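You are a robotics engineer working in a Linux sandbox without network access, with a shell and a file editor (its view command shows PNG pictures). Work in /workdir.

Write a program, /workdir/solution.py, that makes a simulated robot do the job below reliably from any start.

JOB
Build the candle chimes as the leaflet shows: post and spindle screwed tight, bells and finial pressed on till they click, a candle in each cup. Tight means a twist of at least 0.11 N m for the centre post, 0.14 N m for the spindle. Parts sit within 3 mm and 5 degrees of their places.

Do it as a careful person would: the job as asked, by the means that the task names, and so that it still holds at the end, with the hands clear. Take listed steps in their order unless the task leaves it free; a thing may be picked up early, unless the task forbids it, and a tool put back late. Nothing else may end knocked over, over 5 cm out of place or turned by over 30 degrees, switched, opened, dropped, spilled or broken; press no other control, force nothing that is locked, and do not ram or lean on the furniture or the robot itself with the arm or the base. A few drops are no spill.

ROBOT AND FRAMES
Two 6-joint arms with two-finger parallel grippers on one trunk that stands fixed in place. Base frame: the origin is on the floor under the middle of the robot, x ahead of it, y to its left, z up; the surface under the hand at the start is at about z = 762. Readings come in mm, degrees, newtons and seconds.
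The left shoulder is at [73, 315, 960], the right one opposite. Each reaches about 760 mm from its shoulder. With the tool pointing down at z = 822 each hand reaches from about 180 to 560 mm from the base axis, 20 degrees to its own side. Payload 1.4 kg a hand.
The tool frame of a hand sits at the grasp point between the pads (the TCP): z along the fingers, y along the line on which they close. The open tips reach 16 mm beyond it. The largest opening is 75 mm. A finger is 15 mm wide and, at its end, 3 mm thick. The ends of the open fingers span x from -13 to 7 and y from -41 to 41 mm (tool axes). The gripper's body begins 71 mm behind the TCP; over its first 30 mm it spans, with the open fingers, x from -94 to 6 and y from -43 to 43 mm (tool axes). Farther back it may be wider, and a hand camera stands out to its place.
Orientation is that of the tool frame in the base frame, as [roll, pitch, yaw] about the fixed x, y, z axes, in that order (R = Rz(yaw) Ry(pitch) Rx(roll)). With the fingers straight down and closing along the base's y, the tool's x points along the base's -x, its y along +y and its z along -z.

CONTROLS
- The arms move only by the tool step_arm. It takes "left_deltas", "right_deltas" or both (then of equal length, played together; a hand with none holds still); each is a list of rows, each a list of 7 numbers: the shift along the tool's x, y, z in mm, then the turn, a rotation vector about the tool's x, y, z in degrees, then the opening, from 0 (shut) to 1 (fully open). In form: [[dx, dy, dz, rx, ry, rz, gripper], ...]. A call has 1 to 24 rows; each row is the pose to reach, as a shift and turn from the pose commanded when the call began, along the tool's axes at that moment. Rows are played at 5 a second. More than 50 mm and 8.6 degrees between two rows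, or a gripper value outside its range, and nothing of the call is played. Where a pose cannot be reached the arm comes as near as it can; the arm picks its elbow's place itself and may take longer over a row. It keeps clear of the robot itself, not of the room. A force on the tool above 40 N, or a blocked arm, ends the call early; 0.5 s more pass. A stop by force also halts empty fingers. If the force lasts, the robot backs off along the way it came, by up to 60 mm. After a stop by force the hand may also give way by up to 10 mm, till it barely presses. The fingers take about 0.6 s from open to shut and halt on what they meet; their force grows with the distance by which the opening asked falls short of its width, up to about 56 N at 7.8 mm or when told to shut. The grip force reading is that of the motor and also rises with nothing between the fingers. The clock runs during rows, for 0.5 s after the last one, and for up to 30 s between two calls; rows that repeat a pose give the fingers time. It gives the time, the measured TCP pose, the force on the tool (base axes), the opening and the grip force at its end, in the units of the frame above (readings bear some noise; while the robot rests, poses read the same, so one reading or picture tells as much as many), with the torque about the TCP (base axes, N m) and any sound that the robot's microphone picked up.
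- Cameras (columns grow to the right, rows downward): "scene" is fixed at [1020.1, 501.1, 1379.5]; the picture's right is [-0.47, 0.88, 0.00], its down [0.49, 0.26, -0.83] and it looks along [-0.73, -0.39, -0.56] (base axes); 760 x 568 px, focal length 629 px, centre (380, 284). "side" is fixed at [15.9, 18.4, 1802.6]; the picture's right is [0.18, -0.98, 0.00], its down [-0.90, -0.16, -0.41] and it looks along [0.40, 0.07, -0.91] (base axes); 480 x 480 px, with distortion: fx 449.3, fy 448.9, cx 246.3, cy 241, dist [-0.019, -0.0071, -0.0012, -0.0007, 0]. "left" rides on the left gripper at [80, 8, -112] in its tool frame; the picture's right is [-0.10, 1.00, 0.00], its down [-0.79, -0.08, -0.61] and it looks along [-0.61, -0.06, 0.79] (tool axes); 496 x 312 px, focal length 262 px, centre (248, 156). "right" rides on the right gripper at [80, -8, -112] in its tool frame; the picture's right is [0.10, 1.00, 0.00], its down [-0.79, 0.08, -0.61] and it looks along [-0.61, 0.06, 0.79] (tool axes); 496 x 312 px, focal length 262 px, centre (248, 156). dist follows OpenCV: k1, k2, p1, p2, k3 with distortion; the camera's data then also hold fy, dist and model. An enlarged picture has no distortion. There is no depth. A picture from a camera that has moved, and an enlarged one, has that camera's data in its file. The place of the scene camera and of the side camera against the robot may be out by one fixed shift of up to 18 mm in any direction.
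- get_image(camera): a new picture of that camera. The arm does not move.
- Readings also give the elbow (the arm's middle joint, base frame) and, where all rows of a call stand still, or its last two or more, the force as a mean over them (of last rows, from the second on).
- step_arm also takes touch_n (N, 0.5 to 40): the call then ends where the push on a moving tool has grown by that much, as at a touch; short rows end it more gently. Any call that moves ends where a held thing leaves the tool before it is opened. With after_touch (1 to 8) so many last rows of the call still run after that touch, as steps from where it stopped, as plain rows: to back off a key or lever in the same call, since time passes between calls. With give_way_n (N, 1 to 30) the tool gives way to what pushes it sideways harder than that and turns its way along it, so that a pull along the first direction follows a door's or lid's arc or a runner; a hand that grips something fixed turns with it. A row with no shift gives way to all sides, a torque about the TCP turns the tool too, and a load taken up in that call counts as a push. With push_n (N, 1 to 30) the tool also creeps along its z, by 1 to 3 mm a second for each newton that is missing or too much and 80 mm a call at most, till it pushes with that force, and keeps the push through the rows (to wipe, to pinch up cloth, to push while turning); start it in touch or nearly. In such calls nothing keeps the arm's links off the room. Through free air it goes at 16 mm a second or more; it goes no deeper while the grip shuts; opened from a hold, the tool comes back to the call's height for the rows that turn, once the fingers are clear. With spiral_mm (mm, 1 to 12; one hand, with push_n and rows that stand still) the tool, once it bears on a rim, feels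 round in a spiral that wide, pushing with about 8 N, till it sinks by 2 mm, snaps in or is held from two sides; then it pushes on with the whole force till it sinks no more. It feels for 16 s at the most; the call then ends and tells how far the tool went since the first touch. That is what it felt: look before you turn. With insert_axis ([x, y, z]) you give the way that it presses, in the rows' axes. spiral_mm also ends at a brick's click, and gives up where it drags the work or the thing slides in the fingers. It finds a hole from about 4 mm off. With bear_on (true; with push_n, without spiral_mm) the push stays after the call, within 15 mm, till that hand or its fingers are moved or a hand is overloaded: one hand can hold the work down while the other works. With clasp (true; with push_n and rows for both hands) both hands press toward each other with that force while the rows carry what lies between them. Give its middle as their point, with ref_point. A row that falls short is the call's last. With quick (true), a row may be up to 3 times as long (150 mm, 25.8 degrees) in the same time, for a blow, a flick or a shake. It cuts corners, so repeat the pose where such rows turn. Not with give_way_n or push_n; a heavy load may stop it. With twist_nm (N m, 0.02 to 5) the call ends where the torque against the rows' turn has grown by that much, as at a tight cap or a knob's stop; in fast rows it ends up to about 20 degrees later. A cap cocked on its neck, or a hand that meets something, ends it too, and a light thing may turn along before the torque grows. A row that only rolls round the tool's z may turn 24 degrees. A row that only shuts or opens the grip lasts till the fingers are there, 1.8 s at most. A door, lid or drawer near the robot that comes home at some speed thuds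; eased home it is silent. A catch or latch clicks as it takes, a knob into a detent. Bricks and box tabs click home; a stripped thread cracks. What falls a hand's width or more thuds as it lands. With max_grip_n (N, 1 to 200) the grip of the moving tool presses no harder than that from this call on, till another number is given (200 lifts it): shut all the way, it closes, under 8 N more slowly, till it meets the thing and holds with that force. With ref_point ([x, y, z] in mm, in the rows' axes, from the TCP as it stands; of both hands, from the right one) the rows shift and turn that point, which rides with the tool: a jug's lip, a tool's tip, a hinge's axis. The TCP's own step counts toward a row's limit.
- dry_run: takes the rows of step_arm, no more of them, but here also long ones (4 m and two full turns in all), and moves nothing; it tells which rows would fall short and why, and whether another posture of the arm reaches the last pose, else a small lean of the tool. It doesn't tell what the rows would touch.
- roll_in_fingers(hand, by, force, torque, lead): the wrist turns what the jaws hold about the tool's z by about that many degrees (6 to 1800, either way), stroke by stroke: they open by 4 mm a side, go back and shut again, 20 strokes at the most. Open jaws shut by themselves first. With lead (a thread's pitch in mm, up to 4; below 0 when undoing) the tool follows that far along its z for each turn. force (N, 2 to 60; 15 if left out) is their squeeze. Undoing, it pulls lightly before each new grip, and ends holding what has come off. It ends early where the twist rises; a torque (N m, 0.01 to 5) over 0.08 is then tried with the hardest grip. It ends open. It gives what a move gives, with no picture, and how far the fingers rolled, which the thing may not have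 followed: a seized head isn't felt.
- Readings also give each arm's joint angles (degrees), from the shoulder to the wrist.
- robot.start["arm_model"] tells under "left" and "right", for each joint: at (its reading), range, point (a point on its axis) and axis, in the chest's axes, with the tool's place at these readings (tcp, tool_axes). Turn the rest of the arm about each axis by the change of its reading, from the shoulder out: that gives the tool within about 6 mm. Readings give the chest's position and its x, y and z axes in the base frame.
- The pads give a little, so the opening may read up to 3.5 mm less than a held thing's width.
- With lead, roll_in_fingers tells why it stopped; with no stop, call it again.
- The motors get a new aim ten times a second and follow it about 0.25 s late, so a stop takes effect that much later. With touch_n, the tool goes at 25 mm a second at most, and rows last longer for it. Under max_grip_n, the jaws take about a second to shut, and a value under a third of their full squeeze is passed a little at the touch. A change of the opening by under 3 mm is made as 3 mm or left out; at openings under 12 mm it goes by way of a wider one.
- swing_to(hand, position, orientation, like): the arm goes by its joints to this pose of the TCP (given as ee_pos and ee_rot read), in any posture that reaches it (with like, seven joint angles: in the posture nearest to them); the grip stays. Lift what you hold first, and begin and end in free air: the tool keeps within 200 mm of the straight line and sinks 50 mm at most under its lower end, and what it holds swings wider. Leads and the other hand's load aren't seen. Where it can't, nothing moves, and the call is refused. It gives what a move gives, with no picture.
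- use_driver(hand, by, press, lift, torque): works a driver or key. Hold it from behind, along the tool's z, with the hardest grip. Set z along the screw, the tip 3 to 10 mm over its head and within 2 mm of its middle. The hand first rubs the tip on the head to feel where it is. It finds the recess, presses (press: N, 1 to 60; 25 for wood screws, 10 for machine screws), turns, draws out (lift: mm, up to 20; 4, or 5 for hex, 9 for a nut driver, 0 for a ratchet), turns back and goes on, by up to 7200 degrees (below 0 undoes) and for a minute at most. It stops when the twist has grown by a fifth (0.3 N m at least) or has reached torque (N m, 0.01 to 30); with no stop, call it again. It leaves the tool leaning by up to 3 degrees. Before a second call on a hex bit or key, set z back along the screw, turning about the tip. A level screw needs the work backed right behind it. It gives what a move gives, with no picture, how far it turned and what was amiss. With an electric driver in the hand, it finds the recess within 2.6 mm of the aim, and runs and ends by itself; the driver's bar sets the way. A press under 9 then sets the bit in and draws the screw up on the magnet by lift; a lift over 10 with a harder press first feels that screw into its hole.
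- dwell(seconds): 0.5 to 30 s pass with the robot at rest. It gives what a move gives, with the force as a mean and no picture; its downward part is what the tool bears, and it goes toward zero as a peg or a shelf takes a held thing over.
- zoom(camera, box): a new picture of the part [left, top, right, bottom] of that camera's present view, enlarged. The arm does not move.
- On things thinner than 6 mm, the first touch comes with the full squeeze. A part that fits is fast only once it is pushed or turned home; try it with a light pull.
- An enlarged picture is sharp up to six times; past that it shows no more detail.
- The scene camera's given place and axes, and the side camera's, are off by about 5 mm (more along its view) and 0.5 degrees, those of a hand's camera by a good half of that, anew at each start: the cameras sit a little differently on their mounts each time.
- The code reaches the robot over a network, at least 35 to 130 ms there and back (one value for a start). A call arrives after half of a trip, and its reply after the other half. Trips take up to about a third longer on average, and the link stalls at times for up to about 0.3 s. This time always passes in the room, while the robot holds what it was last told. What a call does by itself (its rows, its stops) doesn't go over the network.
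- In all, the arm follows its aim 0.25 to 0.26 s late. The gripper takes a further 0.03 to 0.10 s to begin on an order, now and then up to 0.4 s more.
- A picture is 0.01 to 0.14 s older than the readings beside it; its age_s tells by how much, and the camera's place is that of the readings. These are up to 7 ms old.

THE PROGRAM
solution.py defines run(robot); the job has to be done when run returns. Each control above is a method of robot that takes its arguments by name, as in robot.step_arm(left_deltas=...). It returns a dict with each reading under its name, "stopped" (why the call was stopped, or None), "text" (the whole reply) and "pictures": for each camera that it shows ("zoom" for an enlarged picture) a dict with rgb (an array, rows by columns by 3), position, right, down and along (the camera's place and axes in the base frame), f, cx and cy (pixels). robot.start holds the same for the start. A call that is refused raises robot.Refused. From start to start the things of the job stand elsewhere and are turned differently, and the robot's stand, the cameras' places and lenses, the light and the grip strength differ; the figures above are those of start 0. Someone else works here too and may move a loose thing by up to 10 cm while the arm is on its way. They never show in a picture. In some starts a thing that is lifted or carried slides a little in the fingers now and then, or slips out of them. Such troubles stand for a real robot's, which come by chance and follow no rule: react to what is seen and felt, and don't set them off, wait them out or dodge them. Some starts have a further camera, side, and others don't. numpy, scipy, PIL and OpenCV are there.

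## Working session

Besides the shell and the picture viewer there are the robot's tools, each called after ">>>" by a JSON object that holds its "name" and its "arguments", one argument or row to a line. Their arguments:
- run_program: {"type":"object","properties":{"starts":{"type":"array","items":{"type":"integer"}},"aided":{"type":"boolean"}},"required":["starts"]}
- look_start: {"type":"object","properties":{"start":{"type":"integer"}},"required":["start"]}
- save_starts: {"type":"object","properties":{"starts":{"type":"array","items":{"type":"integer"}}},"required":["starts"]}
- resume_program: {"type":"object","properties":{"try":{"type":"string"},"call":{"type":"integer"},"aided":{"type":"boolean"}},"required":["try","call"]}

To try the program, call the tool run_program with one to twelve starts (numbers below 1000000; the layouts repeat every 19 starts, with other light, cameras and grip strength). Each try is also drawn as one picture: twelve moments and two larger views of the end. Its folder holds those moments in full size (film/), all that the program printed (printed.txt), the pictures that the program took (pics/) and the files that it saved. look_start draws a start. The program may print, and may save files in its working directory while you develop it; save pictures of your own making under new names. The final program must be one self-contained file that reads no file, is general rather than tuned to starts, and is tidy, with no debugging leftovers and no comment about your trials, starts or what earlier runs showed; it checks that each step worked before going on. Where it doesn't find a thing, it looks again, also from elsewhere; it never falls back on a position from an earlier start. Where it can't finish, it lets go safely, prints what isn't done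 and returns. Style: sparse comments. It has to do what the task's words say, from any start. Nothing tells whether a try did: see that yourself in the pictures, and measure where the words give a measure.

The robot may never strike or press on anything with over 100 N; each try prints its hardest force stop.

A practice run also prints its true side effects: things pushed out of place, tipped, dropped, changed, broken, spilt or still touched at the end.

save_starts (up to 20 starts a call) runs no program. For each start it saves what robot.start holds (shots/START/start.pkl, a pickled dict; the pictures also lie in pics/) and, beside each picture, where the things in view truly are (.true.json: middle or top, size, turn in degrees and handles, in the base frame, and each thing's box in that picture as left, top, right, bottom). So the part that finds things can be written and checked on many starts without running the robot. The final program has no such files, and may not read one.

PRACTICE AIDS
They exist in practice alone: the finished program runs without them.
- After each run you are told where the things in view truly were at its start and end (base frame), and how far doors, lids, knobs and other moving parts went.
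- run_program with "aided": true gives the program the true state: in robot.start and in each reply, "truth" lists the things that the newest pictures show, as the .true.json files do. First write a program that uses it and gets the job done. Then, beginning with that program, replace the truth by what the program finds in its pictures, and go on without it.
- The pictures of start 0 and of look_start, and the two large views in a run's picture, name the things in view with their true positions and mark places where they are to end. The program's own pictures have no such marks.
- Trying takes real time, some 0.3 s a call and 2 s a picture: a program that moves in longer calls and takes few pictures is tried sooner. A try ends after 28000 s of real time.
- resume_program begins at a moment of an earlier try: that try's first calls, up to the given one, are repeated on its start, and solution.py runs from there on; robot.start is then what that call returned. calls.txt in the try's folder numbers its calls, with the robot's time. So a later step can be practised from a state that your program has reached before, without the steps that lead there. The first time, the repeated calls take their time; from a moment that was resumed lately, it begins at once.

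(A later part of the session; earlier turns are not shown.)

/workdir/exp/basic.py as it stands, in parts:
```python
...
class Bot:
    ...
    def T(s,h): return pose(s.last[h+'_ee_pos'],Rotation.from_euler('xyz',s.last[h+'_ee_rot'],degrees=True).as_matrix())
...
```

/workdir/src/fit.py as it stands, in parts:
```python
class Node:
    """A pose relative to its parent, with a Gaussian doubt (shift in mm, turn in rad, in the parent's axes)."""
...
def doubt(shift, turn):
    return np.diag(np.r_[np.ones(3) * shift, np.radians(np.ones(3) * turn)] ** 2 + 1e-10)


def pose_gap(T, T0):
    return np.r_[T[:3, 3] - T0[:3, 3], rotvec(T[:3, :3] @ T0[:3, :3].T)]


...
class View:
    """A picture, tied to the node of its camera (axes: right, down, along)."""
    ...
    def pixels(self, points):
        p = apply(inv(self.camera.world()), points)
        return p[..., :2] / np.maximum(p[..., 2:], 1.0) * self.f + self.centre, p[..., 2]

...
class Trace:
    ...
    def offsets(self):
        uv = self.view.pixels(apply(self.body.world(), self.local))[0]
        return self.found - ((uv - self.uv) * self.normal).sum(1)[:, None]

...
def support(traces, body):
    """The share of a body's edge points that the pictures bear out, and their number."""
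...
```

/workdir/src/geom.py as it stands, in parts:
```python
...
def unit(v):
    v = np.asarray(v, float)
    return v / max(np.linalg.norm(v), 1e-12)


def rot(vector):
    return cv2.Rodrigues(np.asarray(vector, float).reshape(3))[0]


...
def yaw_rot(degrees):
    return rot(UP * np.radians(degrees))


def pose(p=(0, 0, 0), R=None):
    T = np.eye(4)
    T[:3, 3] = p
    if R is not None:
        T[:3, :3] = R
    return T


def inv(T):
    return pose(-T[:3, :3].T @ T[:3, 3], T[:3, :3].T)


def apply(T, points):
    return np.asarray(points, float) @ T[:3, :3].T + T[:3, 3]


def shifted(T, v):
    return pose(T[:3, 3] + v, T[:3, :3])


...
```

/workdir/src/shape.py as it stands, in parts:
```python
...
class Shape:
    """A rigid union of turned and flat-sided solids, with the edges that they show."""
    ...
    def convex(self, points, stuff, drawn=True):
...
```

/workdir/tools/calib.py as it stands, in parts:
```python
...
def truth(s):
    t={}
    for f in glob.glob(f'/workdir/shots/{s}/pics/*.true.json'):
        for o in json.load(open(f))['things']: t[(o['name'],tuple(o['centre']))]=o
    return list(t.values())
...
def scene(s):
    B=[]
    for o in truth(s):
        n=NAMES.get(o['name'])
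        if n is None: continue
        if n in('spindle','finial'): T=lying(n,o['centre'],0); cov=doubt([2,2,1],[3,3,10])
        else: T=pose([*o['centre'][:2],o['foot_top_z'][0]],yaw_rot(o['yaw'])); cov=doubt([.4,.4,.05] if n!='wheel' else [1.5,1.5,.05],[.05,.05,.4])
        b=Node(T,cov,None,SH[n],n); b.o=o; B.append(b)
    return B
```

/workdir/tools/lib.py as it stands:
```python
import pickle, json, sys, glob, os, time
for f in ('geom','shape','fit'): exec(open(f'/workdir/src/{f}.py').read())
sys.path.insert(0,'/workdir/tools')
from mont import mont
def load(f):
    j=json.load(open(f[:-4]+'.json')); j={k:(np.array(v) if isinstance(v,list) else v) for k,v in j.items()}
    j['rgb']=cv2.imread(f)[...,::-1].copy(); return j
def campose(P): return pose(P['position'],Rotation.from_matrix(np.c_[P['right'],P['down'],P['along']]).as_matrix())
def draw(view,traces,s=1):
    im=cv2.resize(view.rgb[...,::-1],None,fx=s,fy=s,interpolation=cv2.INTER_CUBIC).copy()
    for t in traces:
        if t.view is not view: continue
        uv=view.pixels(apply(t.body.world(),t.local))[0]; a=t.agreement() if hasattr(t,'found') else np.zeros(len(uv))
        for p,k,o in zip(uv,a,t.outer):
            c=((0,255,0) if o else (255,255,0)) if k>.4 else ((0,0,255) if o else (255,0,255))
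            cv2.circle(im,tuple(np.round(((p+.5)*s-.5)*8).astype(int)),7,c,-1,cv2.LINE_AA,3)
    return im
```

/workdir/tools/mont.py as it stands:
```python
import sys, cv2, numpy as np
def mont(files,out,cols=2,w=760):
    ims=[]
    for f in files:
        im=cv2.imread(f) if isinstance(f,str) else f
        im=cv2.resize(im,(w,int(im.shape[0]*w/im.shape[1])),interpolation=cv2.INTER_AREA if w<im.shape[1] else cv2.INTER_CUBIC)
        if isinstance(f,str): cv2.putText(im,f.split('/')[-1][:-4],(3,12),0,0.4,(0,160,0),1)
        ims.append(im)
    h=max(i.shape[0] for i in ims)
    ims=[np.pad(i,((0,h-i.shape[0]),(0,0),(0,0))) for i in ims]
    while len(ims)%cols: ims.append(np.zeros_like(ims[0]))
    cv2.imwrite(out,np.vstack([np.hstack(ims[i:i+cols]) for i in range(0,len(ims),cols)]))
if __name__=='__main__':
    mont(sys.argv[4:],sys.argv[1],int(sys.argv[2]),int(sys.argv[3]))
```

```bash
cd /workdir; export OMP_NUM_THREADS=1 OPENBLAS_NUM_THREADS=1; cat > /tmp/g4.py <<'E'
exec(open('/workdir/tools/lib.py').read())
def ee(r,h): return pose(r[h+'_ee_pos'],Rotation.from_euler('xyz',r[h+'_ee_rot'],degrees=True).as_matrix())
ST=[(16,6.8,-5.3,0,2.0,2.5),(-14.5,9.5,-32,0.3,6.2,11),(-35,11.2,-57,1.2,13.6,17),(-45,12,-97,1.7,17.2,18),(-57,12.9,-97,2.4,21.2,19)]
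def finger(s):
    S=Shape(); st=[[[f,s*i,z],[f,s*t,z],[b,s*i,z],[b,s*u,z]] for z,f,b,i,t,u in ST]
    for k in range(len(st)-1): S.convex(st[k]+st[k+1],DARK,k<2)
    return S
FS={s:finger(s) for s in(1,-1)}
R=[];ims=[]
for s in range(19):
    st=pickle.load(open(f'/workdir/shots/{s}/start.pkl','rb'))
    for h in('left','right'):
        P=st['pictures'][h]; C=inv(ee(st,h))@campose(P)
        cam=Node(shifted(C,[-3,0,3]),doubt(6,.3)); v=View(P,cam); g=st[h+'_opening']
        B=[Node(pose([0,k*g/2,0]),None,None,FS[k]) for k in(1,-1)]
        tr,cov=fit([v],B,[cam],B,8)
        su=[support(tr,b)[0] for b in B]; R.append([*pose_gap(cam.T,C)[:3],*su,*C[:3,3],P['f']])
        if s<3: ims.append(draw(v,tr,2)[140:460,220:780])
R=np.array(R); np.set_printoptions(suppress=True,linewidth=200); print(np.round(R[::2],1)); ok=R[:,3:5].min(1)>.4
print(ok.sum(),R[ok].mean(0).round(2),R[ok].std(0).round(2))
mont(ims,'/tmp/m.png',3,560)
E
python3 /tmp/g4.py
```

```text
[[   0.4    1.7    6.9    0.6    0.5   79.8    7.6 -111.4  261.6]
 [  -1.5    0.8    2.5    0.6    0.5   80.5    8.2 -111.4  261.6]
 [  -1.1   -0.8    3.2    0.6    0.5   80.7    7.7 -111.5  261.6]
 [   8.1    0.7   -0.5    0.6    0.5   79.5    7.2 -111.4  261.6]
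 [   3.4    1.7    5.9    0.6    0.5   79.3    7.7 -111.1  261.6]
 [   4.8    1.     1.8    0.6    0.5   80.5    8.6 -111.4  261.6]
 [   0.9   -1.8    6.2    0.6    0.5   80.1    8.4 -111.5  261.6]
 [   1.     0.6    1.     0.6    0.5   80.2    8.6 -111.3  261.6]
 [   3.9   -2.2    3.1    0.5    0.5   79.7    7.4 -111.4  261.6]
 [   2.8   -1.7   -0.3    0.6    0.6   80.4    7.5 -111.6  261.6]
 [   4.7    0.6    3.4    0.6    0.5   79.5    7.8 -111.4  261.6]
 [   0.7    1.8    3.2    0.6    0.5   79.6    7.9 -111.3  261.6]
 [   3.3    3.2    0.7    0.6    0.5   79.8    7.3 -111.6  261.6]
 [   3.3    1.5    1.2    0.6    0.5   79.6    7.5 -111.3  261.6]
 [  -0.4    0.3    4.9    0.6    0.5   80.7    7.8 -111.2  261.6]
 [   0.3    0.7    1.     0.6    0.5   80.5    8.1 -111.4  261.6]
 [   3.4    0.6    0.6    0.6    0.6   79.8    7.  -111.3  261.6]
 [  -3.1    0.3    9.4    0.5    0.5   79.9    7.1 -111.4  261.6]
 [  -1.9    1.4    6.6    0.6    0.5   80.1    7.1 -111.1  261.6]]
35 [   1.26    0.42    3.53    0.55    0.55   79.97    0.62 -111.44  261.6 ] [2.76 1.76 2.63 0.04 0.03 0.68 7.76 0.17 0.  ]
```

View /tmp/m.png

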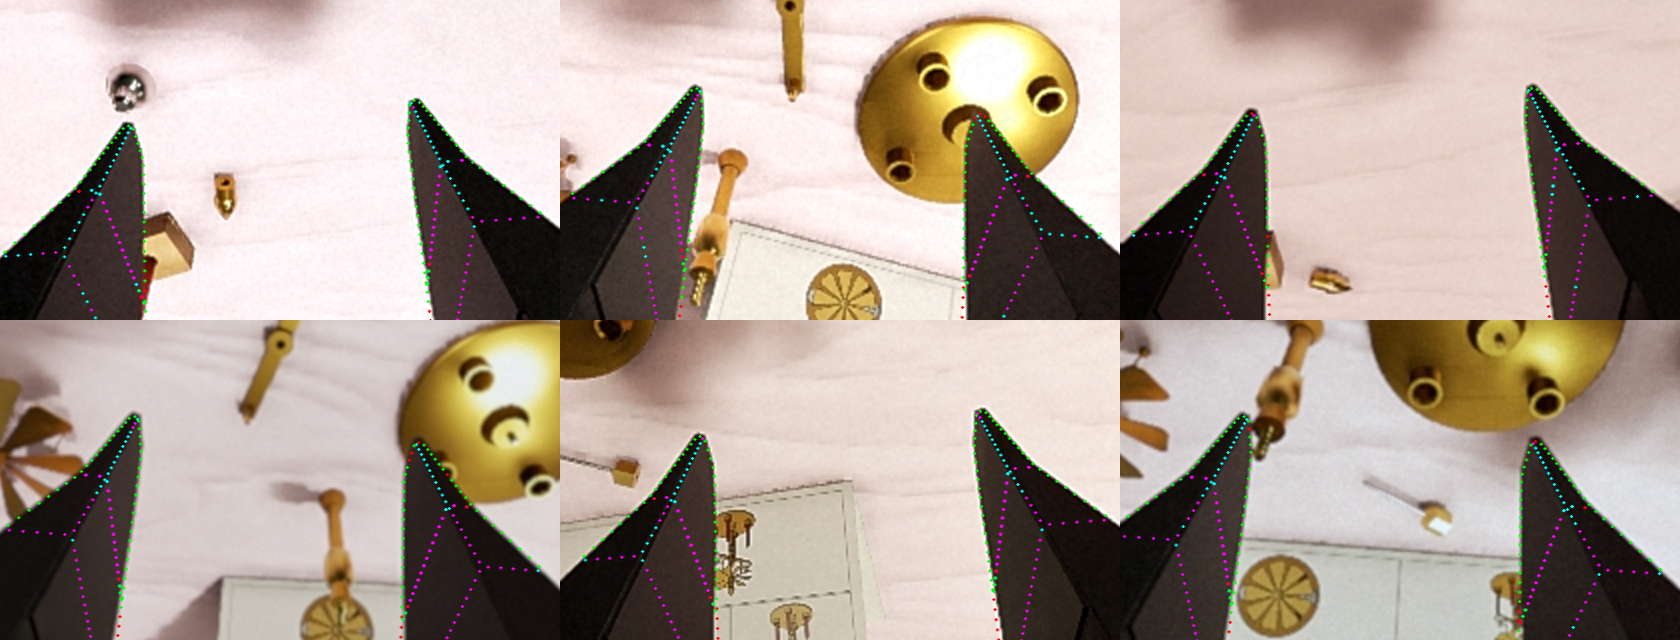

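```bash
cd /workdir; export OMP_NUM_THREADS=1 OPENBLAS_NUM_THREADS=1; cat > /tmp/g5.py <<'E'
exec(open('/tmp/g4.py').read().split("R=[];ims")[0])
from scipy.optimize import least_squares
from scipy.sparse import lil_matrix
data=[]
def add(P,C,g,k,off):
    cam=Node(shifted(C,off),doubt(6,.3)); v=View(P,cam)
    B=[Node(pose([0,s*g/2,0]),None,None,FS[s]) for s in(1,-1)]
    tr,cov=fit([v],B,[cam],B,8)
    for t,s in zip(tr,(1,-1)):
        j=np.argmax(t.strength*np.exp(-.5*(t.offsets()/2)**2),1); f=t.found[np.arange(len(j)),j]; st=t.strength[np.arange(len(j)),j]
        m=t.outer&(st>.6)&(np.abs(t.offsets()[np.arange(len(j)),j])<3)
        data.append((k,P,C,g,s,(t.uv+t.normal*f[:,None])[m]))
    return pose_gap(cam.T,C)[:3]
X=[]
for s in range(19):
    st=pickle.load(open(f'/workdir/shots/{s}/start.pkl','rb'))
    for h in('left','right'):
        P=st['pictures'][h]; C=inv(ee(st,h))@campose(P); C[:3,3]=[80,8 if h=='left' else -8,-112]
        X.append(add(P,C,st[h+'_opening'],len(X),[0,0,3]))
st,log=pickle.load(open('/workdir/runs/005_start10/log.pkl','rb'))
for e in log:
    if e[0]=='pic' and e[2][:3]=='own':
        C=inv(ee(e[5],'right'))@campose(e[4]); C[:3,3]=[80,-8,-112]; add(e[4],C,e[5]['right_opening'],21,[-4,1,6])
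def polys(p):
    tx,tz,tt,kx,kz,kt,rx,rz,rt,bx,cx,ci,ti=p
    return [np.array([[rx,rt,rz],[kx,kt,kz],[tx,tt,tz],[tx,ti,tz],[bx,ti,tz],[cx,ci,-22],[cx-19,ci+.6,-35]])]
p0=np.array([6.5,16,2,6.5,-14,6,6.5,-56,21,-5.5,-39,.8,0])
def res(x):
    p=x[:13]; O=x[13:].reshape(-1,6); r=[(p-p0)/[1,3,2,1,5,3,1,.3,5,1,2,1,1],(O/[2.3,2.3,2.3,.3,.3,.3]).ravel()]
    for k,P,C,g,s,uv in data:
        c=pose(C[:3,3]+O[k,:3],rot(O[k,3:]/57.3)@C[:3,:3])
        q=apply(inv(c),(polys(p)[0]+[0,g/2,0])*[1,s,1]); q=q[:,:2]/q[:,2:]*P['f']+[P['cx']-.5,P['cy']-.5]
        a,d=q[:-1],np.diff(q,axis=0); w=uv[:,None]-a; t=((w*d).sum(2)/(d*d).sum(1)).clip(0,1); e=w-t[...,None]*d
        n=np.linalg.norm(e,axis=2); j=n.argmin(1); i=np.arange(len(j))
        r.append(np.tanh(n[i,j]*np.sign(d[j,0]*w[i,j,1]-d[j,1]*w[i,j,0]))*1.5)
    return np.concatenate(r)
x0=np.r_[p0,np.c_[np.array(X),np.zeros((38,3))].ravel()]; x0[13+21*6:13+21*6+3]=[-4,1,6]
S=lil_matrix((len(res(x0)),len(x0))); S[:,:13]=1; n=13+38*6
for i in range(13,n): S[i,i]=1
for k,*_,uv in data: S[n:n+len(uv),13+6*k:19+6*k]=1; n+=len(uv)
r=least_squares(res,x0,jac_sparsity=S,max_nfev=60); np.set_printoptions(suppress=True)
print(r.x[:13].round(2),np.std(r.fun)); O=r.x[13:].reshape(-1,6); print(O.mean(0).round(2),O.std(0).round(2),O[21].round(2))
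E
python3 /tmp/g5.py
```

```text
[  5.9   16.27   2.54   6.94 -11.41   6.62   6.98 -55.99  25.32  -6.7
 -37.84   1.15   0.03] 0.5752806451571406
[0.08 0.3  2.6  0.02 0.11 0.01] [2.56 1.4  2.61 0.17 0.13 0.12] [-6.2   0.87  5.88 -0.5  -0.21 -0.44]
```

```bash
cd /workdir; export OMP_NUM_THREADS=1 OPENBLAS_NUM_THREADS=1; cat > /tmp/g6.py <<'E'
exec(open('/workdir/tools/calib.py').read())
ims=[]
def wire(im,v,pts,c):
    S=Shape().convex(pts,0)
    for l in S.lines:
        uv,z=v.pixels(l[:6].reshape(2,3))
        if z.min()>30: cv2.line(im,*[tuple(np.round(p).astype(int)) for p in uv],c,1,cv2.LINE_AA)
for s,cam in((0,'scene'),(2,'scene'),(5,'scene'),(7,'scene'),(12,'scene'),(16,'scene')):
    st=pickle.load(open(f'/workdir/shots/{s}/start.pkl','rb')); P=st['pictures'][cam]
    v=View(P,Node(campose(P))); im=np.ascontiguousarray((255*(P['rgb'][...,::-1]/255)**.7).astype('u1'))
    wire(im,v,list(itertools.product((-60,130),(-400,400),(800,880))),(0,255,0))
    o=[o for o in truth(s) if o['name']=='leaflet'][0]; T=pose([*o['centre'][:2],762],yaw_rot(o['yaw']))
    wire(im,v,apply(T,[(x,y,z) for x in(-210,210) for y,z in((-96,0),(96,0),(96,265))]),(255,0,0)); print(o['centre'],o['yaw'])
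    ims.append(im)
mont(ims,'/tmp/m.png',3,660)
E
python3 /tmp/g6.py
```

```text
[661.0, 81.0, 895.0] -107.0
[620.0, 14.0, 895.0] -85.0Traceback (most recent call last):
  File "/tmp/g6.py", line 12, in <module>
    o=[o for o in truth(s) if o['name']=='leaflet'][0]; T=pose([*o['centre'][:2],762],yaw_rot(o['yaw']))
      ~~~~~~~~~~~~~~~~~~~~~~~~~~~~~~~~~~~~~~~~~~~~~^^^
IndexError: list index out of range
```

View /tmp/m.png

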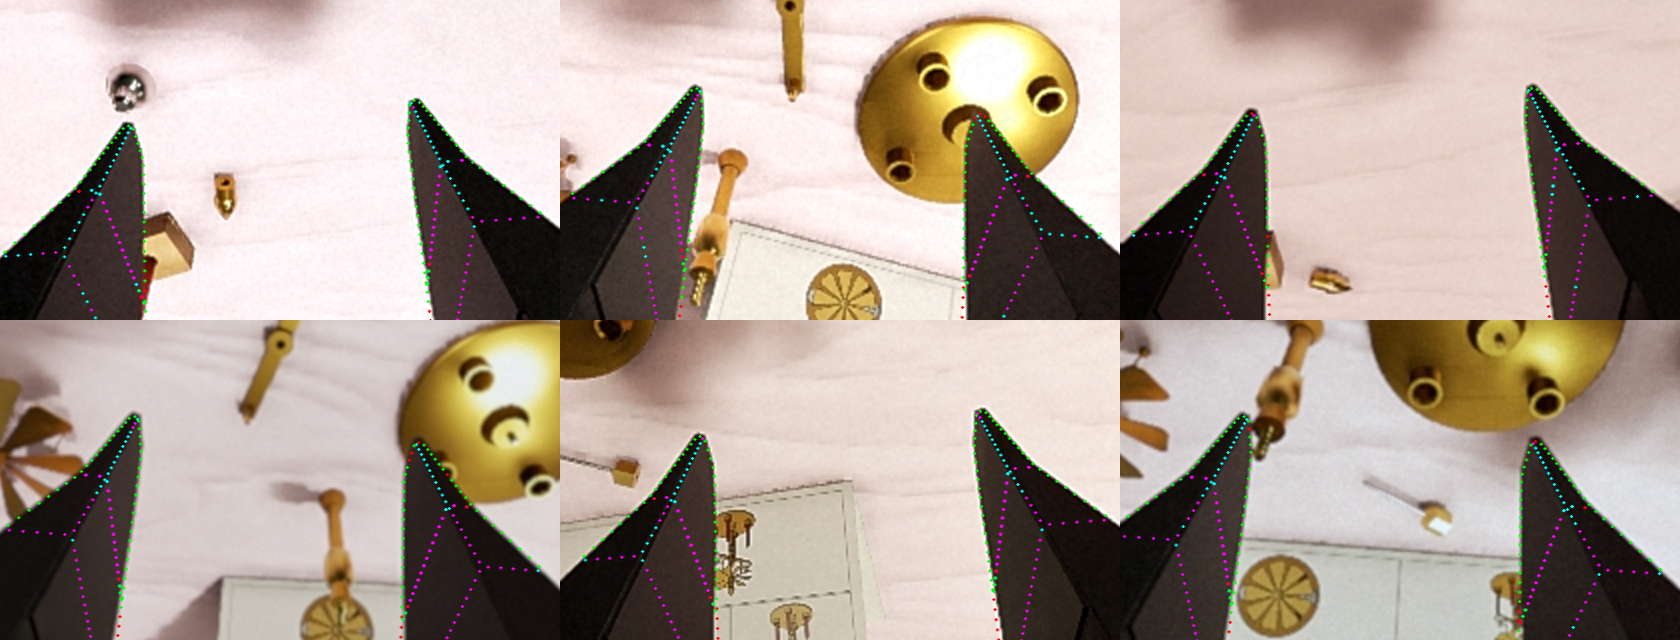

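```bash
cd /workdir; export OMP_NUM_THREADS=1 OPENBLAS_NUM_THREADS=1; rm /tmp/m.png; sed -i "s/(5,'scene')/(4,'scene')/; s/(7,'scene')/(10,'scene')/" /tmp/g6.py; python3 /tmp/g6.py
```

```text
[661.0, 81.0, 895.0] -107.0
[620.0, 14.0, 895.0] -85.0
[646.0, -168.0, 895.0] -83.0
[696.0, -108.0, 895.0] -84.0
[669.0, -126.0, 895.0] -86.0Traceback (most recent call last):
  File "/tmp/g6.py", line 12, in <module>
    o=[o for o in truth(s) if o['name']=='leaflet'][0]; T=pose([*o['centre'][:2],762],yaw_rot(o['yaw']))
      ~~~~~~~~~~~~~~~~~~~~~~~~~~~~~~~~~~~~~~~~~~~~~^^^
IndexError: list index out of range
```

View /tmp/m.png

```text
The path /tmp/m.png does not exist. Please provide a valid path.
```

```bash
cd /workdir; export OMP_NUM_THREADS=1 OPENBLAS_NUM_THREADS=1; sed -i "s/(16,'scene')/(13,'scene')/" /tmp/g6.py; python3 /tmp/g6.py | tail -1; python3 - <<'E'
exec(open('/workdir/tools/calib.py').read())
for s in range(19): print(s,[(o['centre'][:2],o['yaw']) for o in truth(s) if o['name']=='leaflet'],end='; ')
E
```

```text
[669.0, -126.0, 895.0] -86.0
0 [([661.0, 81.0], -107.0)]; 1 [([679.0, 35.0], -86.0)]; 2 [([620.0, 14.0], -85.0)]; 3 [([607.0, 50.0], -77.0)]; 4 [([646.0, -168.0], -83.0)]; 5 []; 6 [([696.0, 115.0], -85.0)]; 7 [([730.0, -131.0], -84.0)]; 8 [([657.0, 82.0], -89.0)]; 9 []; 10 [([696.0, -108.0], -84.0)]; 11 [([585.0, -163.0], -73.0)]; 12 [([669.0, -126.0], -86.0)]; 13 []; 14 [([730.0, -147.0], -96.0)]; 15 [([682.0, -144.0], -95.0)]; 16 []; 17 []; 18 [([689.0, -27.0], -103.0)]; Traceback (most recent call last):
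  File "/tmp/g6.py", line 12, in <module>
    o=[o for o in truth(s) if o['name']=='leaflet'][0]; T=pose([*o['centre'][:2],762],yaw_rot(o['yaw']))
      ~~~~~~~~~~~~~~~~~~~~~~~~~~~~~~~~~~~~~~~~~~~~~^^^
IndexError: list index out of range
```

View /tmp/m.png

```text
The path /tmp/m.png does not exist. Please provide a valid path.
```

```bash
cd /workdir; export OMP_NUM_THREADS=1 OPENBLAS_NUM_THREADS=1; python3 - <<'E'
s=open('/tmp/g6.py').read()
s=s.replace("((0,'scene'),(2,'scene'),(4,'scene'),(10,'scene'),(12,'scene'),(13,'scene'))","[(k,'scene') for k in (0,2,10,12,5,9,13,16,17)]")
s=s.replace("    o=[o for o in truth(s) if o['name']=='leaflet'][0]; T","    for o in [o for o in truth(s) if o['name']=='leaflet']:\n      T").replace("    wire(im,v,apply","      wire(im,v,apply").replace("660","620")
open('/tmp/g6.py','w').write(s)
E
python3 /tmp/g6.py | tail -1
```

```text
[669.0, -126.0, 895.0] -86.0
```

View /tmp/m.png

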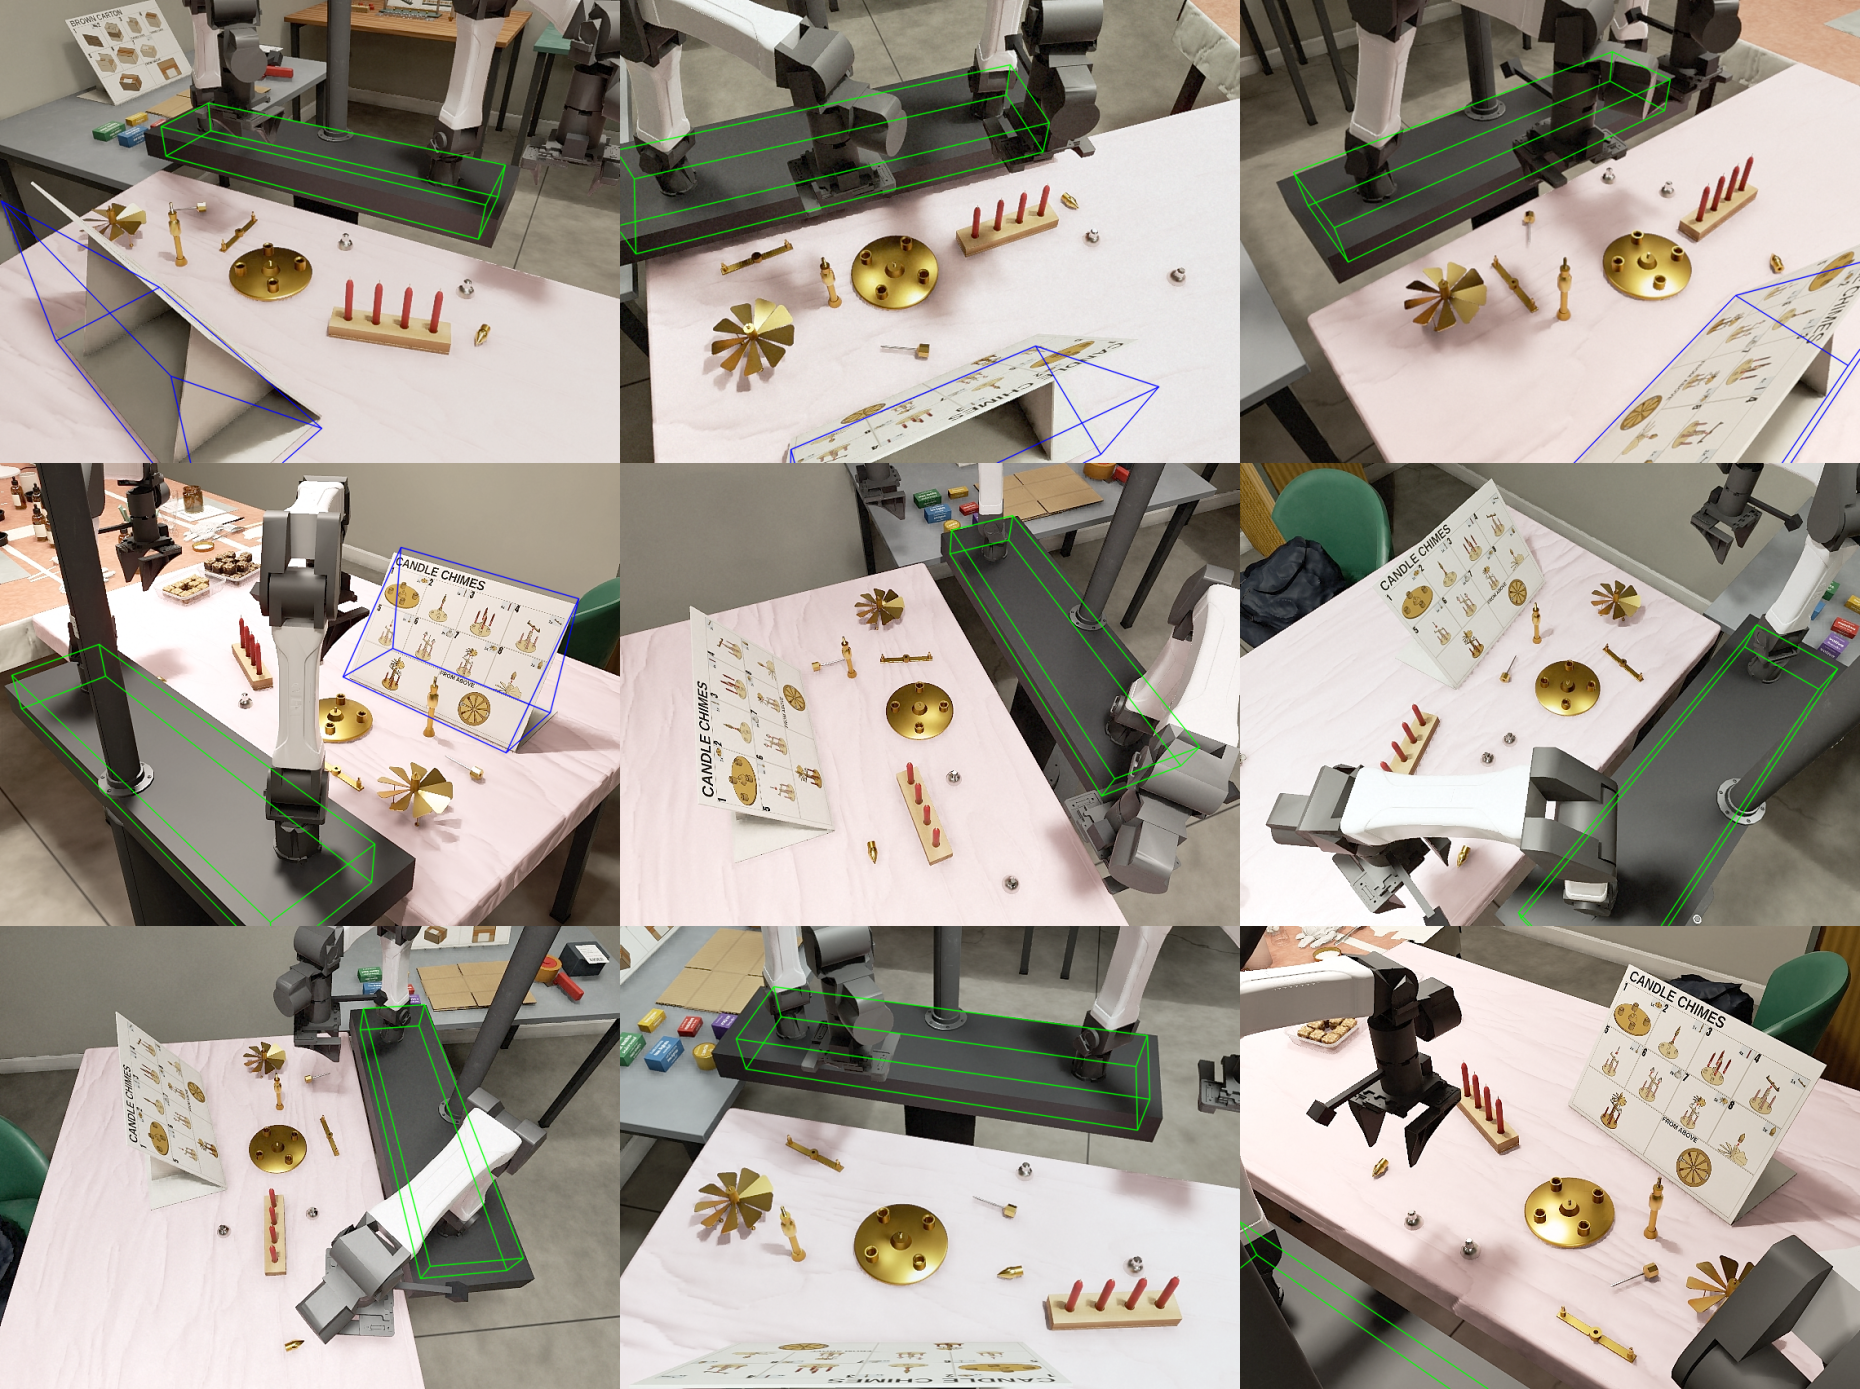

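```bash
cd /workdir; export OMP_NUM_THREADS=1 OPENBLAS_NUM_THREADS=1; cat > /tmp/g7.py <<'E'
exec(open('/workdir/tools/calib.py').read())
print({o['name'] for s in range(19) for o in truth(s)})
LF=lambda s:[o for o in truth(s) if o['size'][0]>400][0]
print([(LF(s)['centre'][:2],LF(s)['yaw'],LF(s)['size']) for s in(5,9,13,16,17)])
order=(0,2,10,12,5,9,13,16,17)
def ray(u,v,local=False):
    s=order[int(v//463)*3+int(u//620)]; P=pickle.load(open(f'/workdir/shots/{s}/start.pkl','rb'))['pictures']['scene']; V=View(P,Node(campose(P)))
    e,d=V.eye(),unit(V.ray(np.array([u%620,v%463])*760/620))
    if local:
        o=LF(s); T=inv(pose([*o['centre'][:2],762],yaw_rot(o['yaw']))); e,d=apply(T,e),T[:3,:3]@d
    return e,d
def tri(L,local=False):
    R=[ray(*p,local) for p in L]; A=[np.eye(3)-np.outer(d,d) for e,d in R]
    x=np.linalg.solve(sum(A),sum(a@e for a,(e,d) in zip(A,R))); print(x.round(0),[int(np.linalg.norm(a@(x-e))) for a,(e,d) in zip(A,R)])
tri([(497,222),(1163,1105),(407,1304)][:2]+[(1052,150)][:0]); tri([(492,246),(1160,1142)]); tri([(146,141),(720,1046),(414,860),(350,1012),(1329,263)])
print('leaflet top left, top right, bottom left, bottom right, foot back left/right')
tri([(392,553),(698,806),(1374,590),(124,1146),(1627,964)],True)
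tri([(580,600),(691,606),(1495,479),(117,1011),(1825,1069),(32,183)],True)
tri([(343,678),(835,831),(1457,688),(226,1188),(1568,1108),(322,418)],True)
tri([(516,752),(812,676),(1544,582),(1733,1222)],True)
tri([(733,863),(150,1211)],True); tri([(558,711),(1795,1180)],True)
E
python3 /tmp/g7.py
```

```text
{'leaflet', 'chime base', 'matchbox', 'spindle', 'chime candle', 'tea light box', 'votive box', 'centre post', 'candle rack', 'bell arm', 'travel candle', 'bell', 'flapjack', 'vane wheel', 'flame finial'}Traceback (most recent call last):
  File "/tmp/g7.py", line 4, in <module>
    print([(LF(s)['centre'][:2],LF(s)['yaw'],LF(s)['size']) for s in(5,9,13,16,17)])
            ~~^^^
  File "/tmp/g7.py", line 3, in <lambda>
    LF=lambda s:[o for o in truth(s) if o['size'][0]>400][0]
                ~~~~~~~~~~~~~~~~~~~~~~~~~~~~~~~~~~~~~~~~~^^^
IndexError: list index out of range
```

```bash
cd /workdir; export OMP_NUM_THREADS=1 OPENBLAS_NUM_THREADS=1; python3 - <<'E'
s=open('/tmp/g7.py').read().split("print('leaflet top")[0].replace("print([(LF(s)['centre']","#").replace("print({o","#")
exec(s)
for k in range(19):
    for o in truth(k):
        if o['name'] in('matchbox','tea light box','votive box','travel candle'): print(k,o['name'],o['centre'],o['size'],o['foot_top_z'])
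def onz(p,z):
    e,d=ray(*p,True); print((e+d*(z-e[2])/d[2]).round(0),end=' ')
for p in((392,553),(580,600),(32,183),(1136,339)): onz(p,265)
print()
for p in((343,678),(516,752),(322,418),(558,711),(55,340)): onz(p,1)
E
```

```text
[110. 430. 845.] [7, 7]
[179. 433. 826.] [0, 0]
[ 160. -433.  852.] [6, 20, 12, 7, 6]
5 travel candle [70.0, -570.0, 758.0] [55.0, 55.0, 37.0] [740.0, 777.0]
5 tea light box [80.0, -670.0, 757.0] [82.0, 42.0, 34.0] [740.0, 774.0]
5 votive box [-35.0, -570.0, 761.0] [48.0, 48.0, 42.0] [740.0, 782.0]
9 tea light box [80.0, -670.0, 757.0] [82.0, 42.0, 34.0] [740.0, 774.0]
9 votive box [-35.0, -570.0, 761.0] [48.0, 48.0, 42.0] [740.0, 782.0]
9 matchbox [-35.0, -670.0, 749.0] [58.0, 38.0, 18.0] [740.0, 758.0]
[-200.   50.  265.] [215.  92. 265.] [232.  47. 265.] [-222.   38.  265.] 
[-206. -100.    1.] [224. -82.   1.] [-200. -108.    1.] [221. 111.   1.] [211.  96.   1.] 
```

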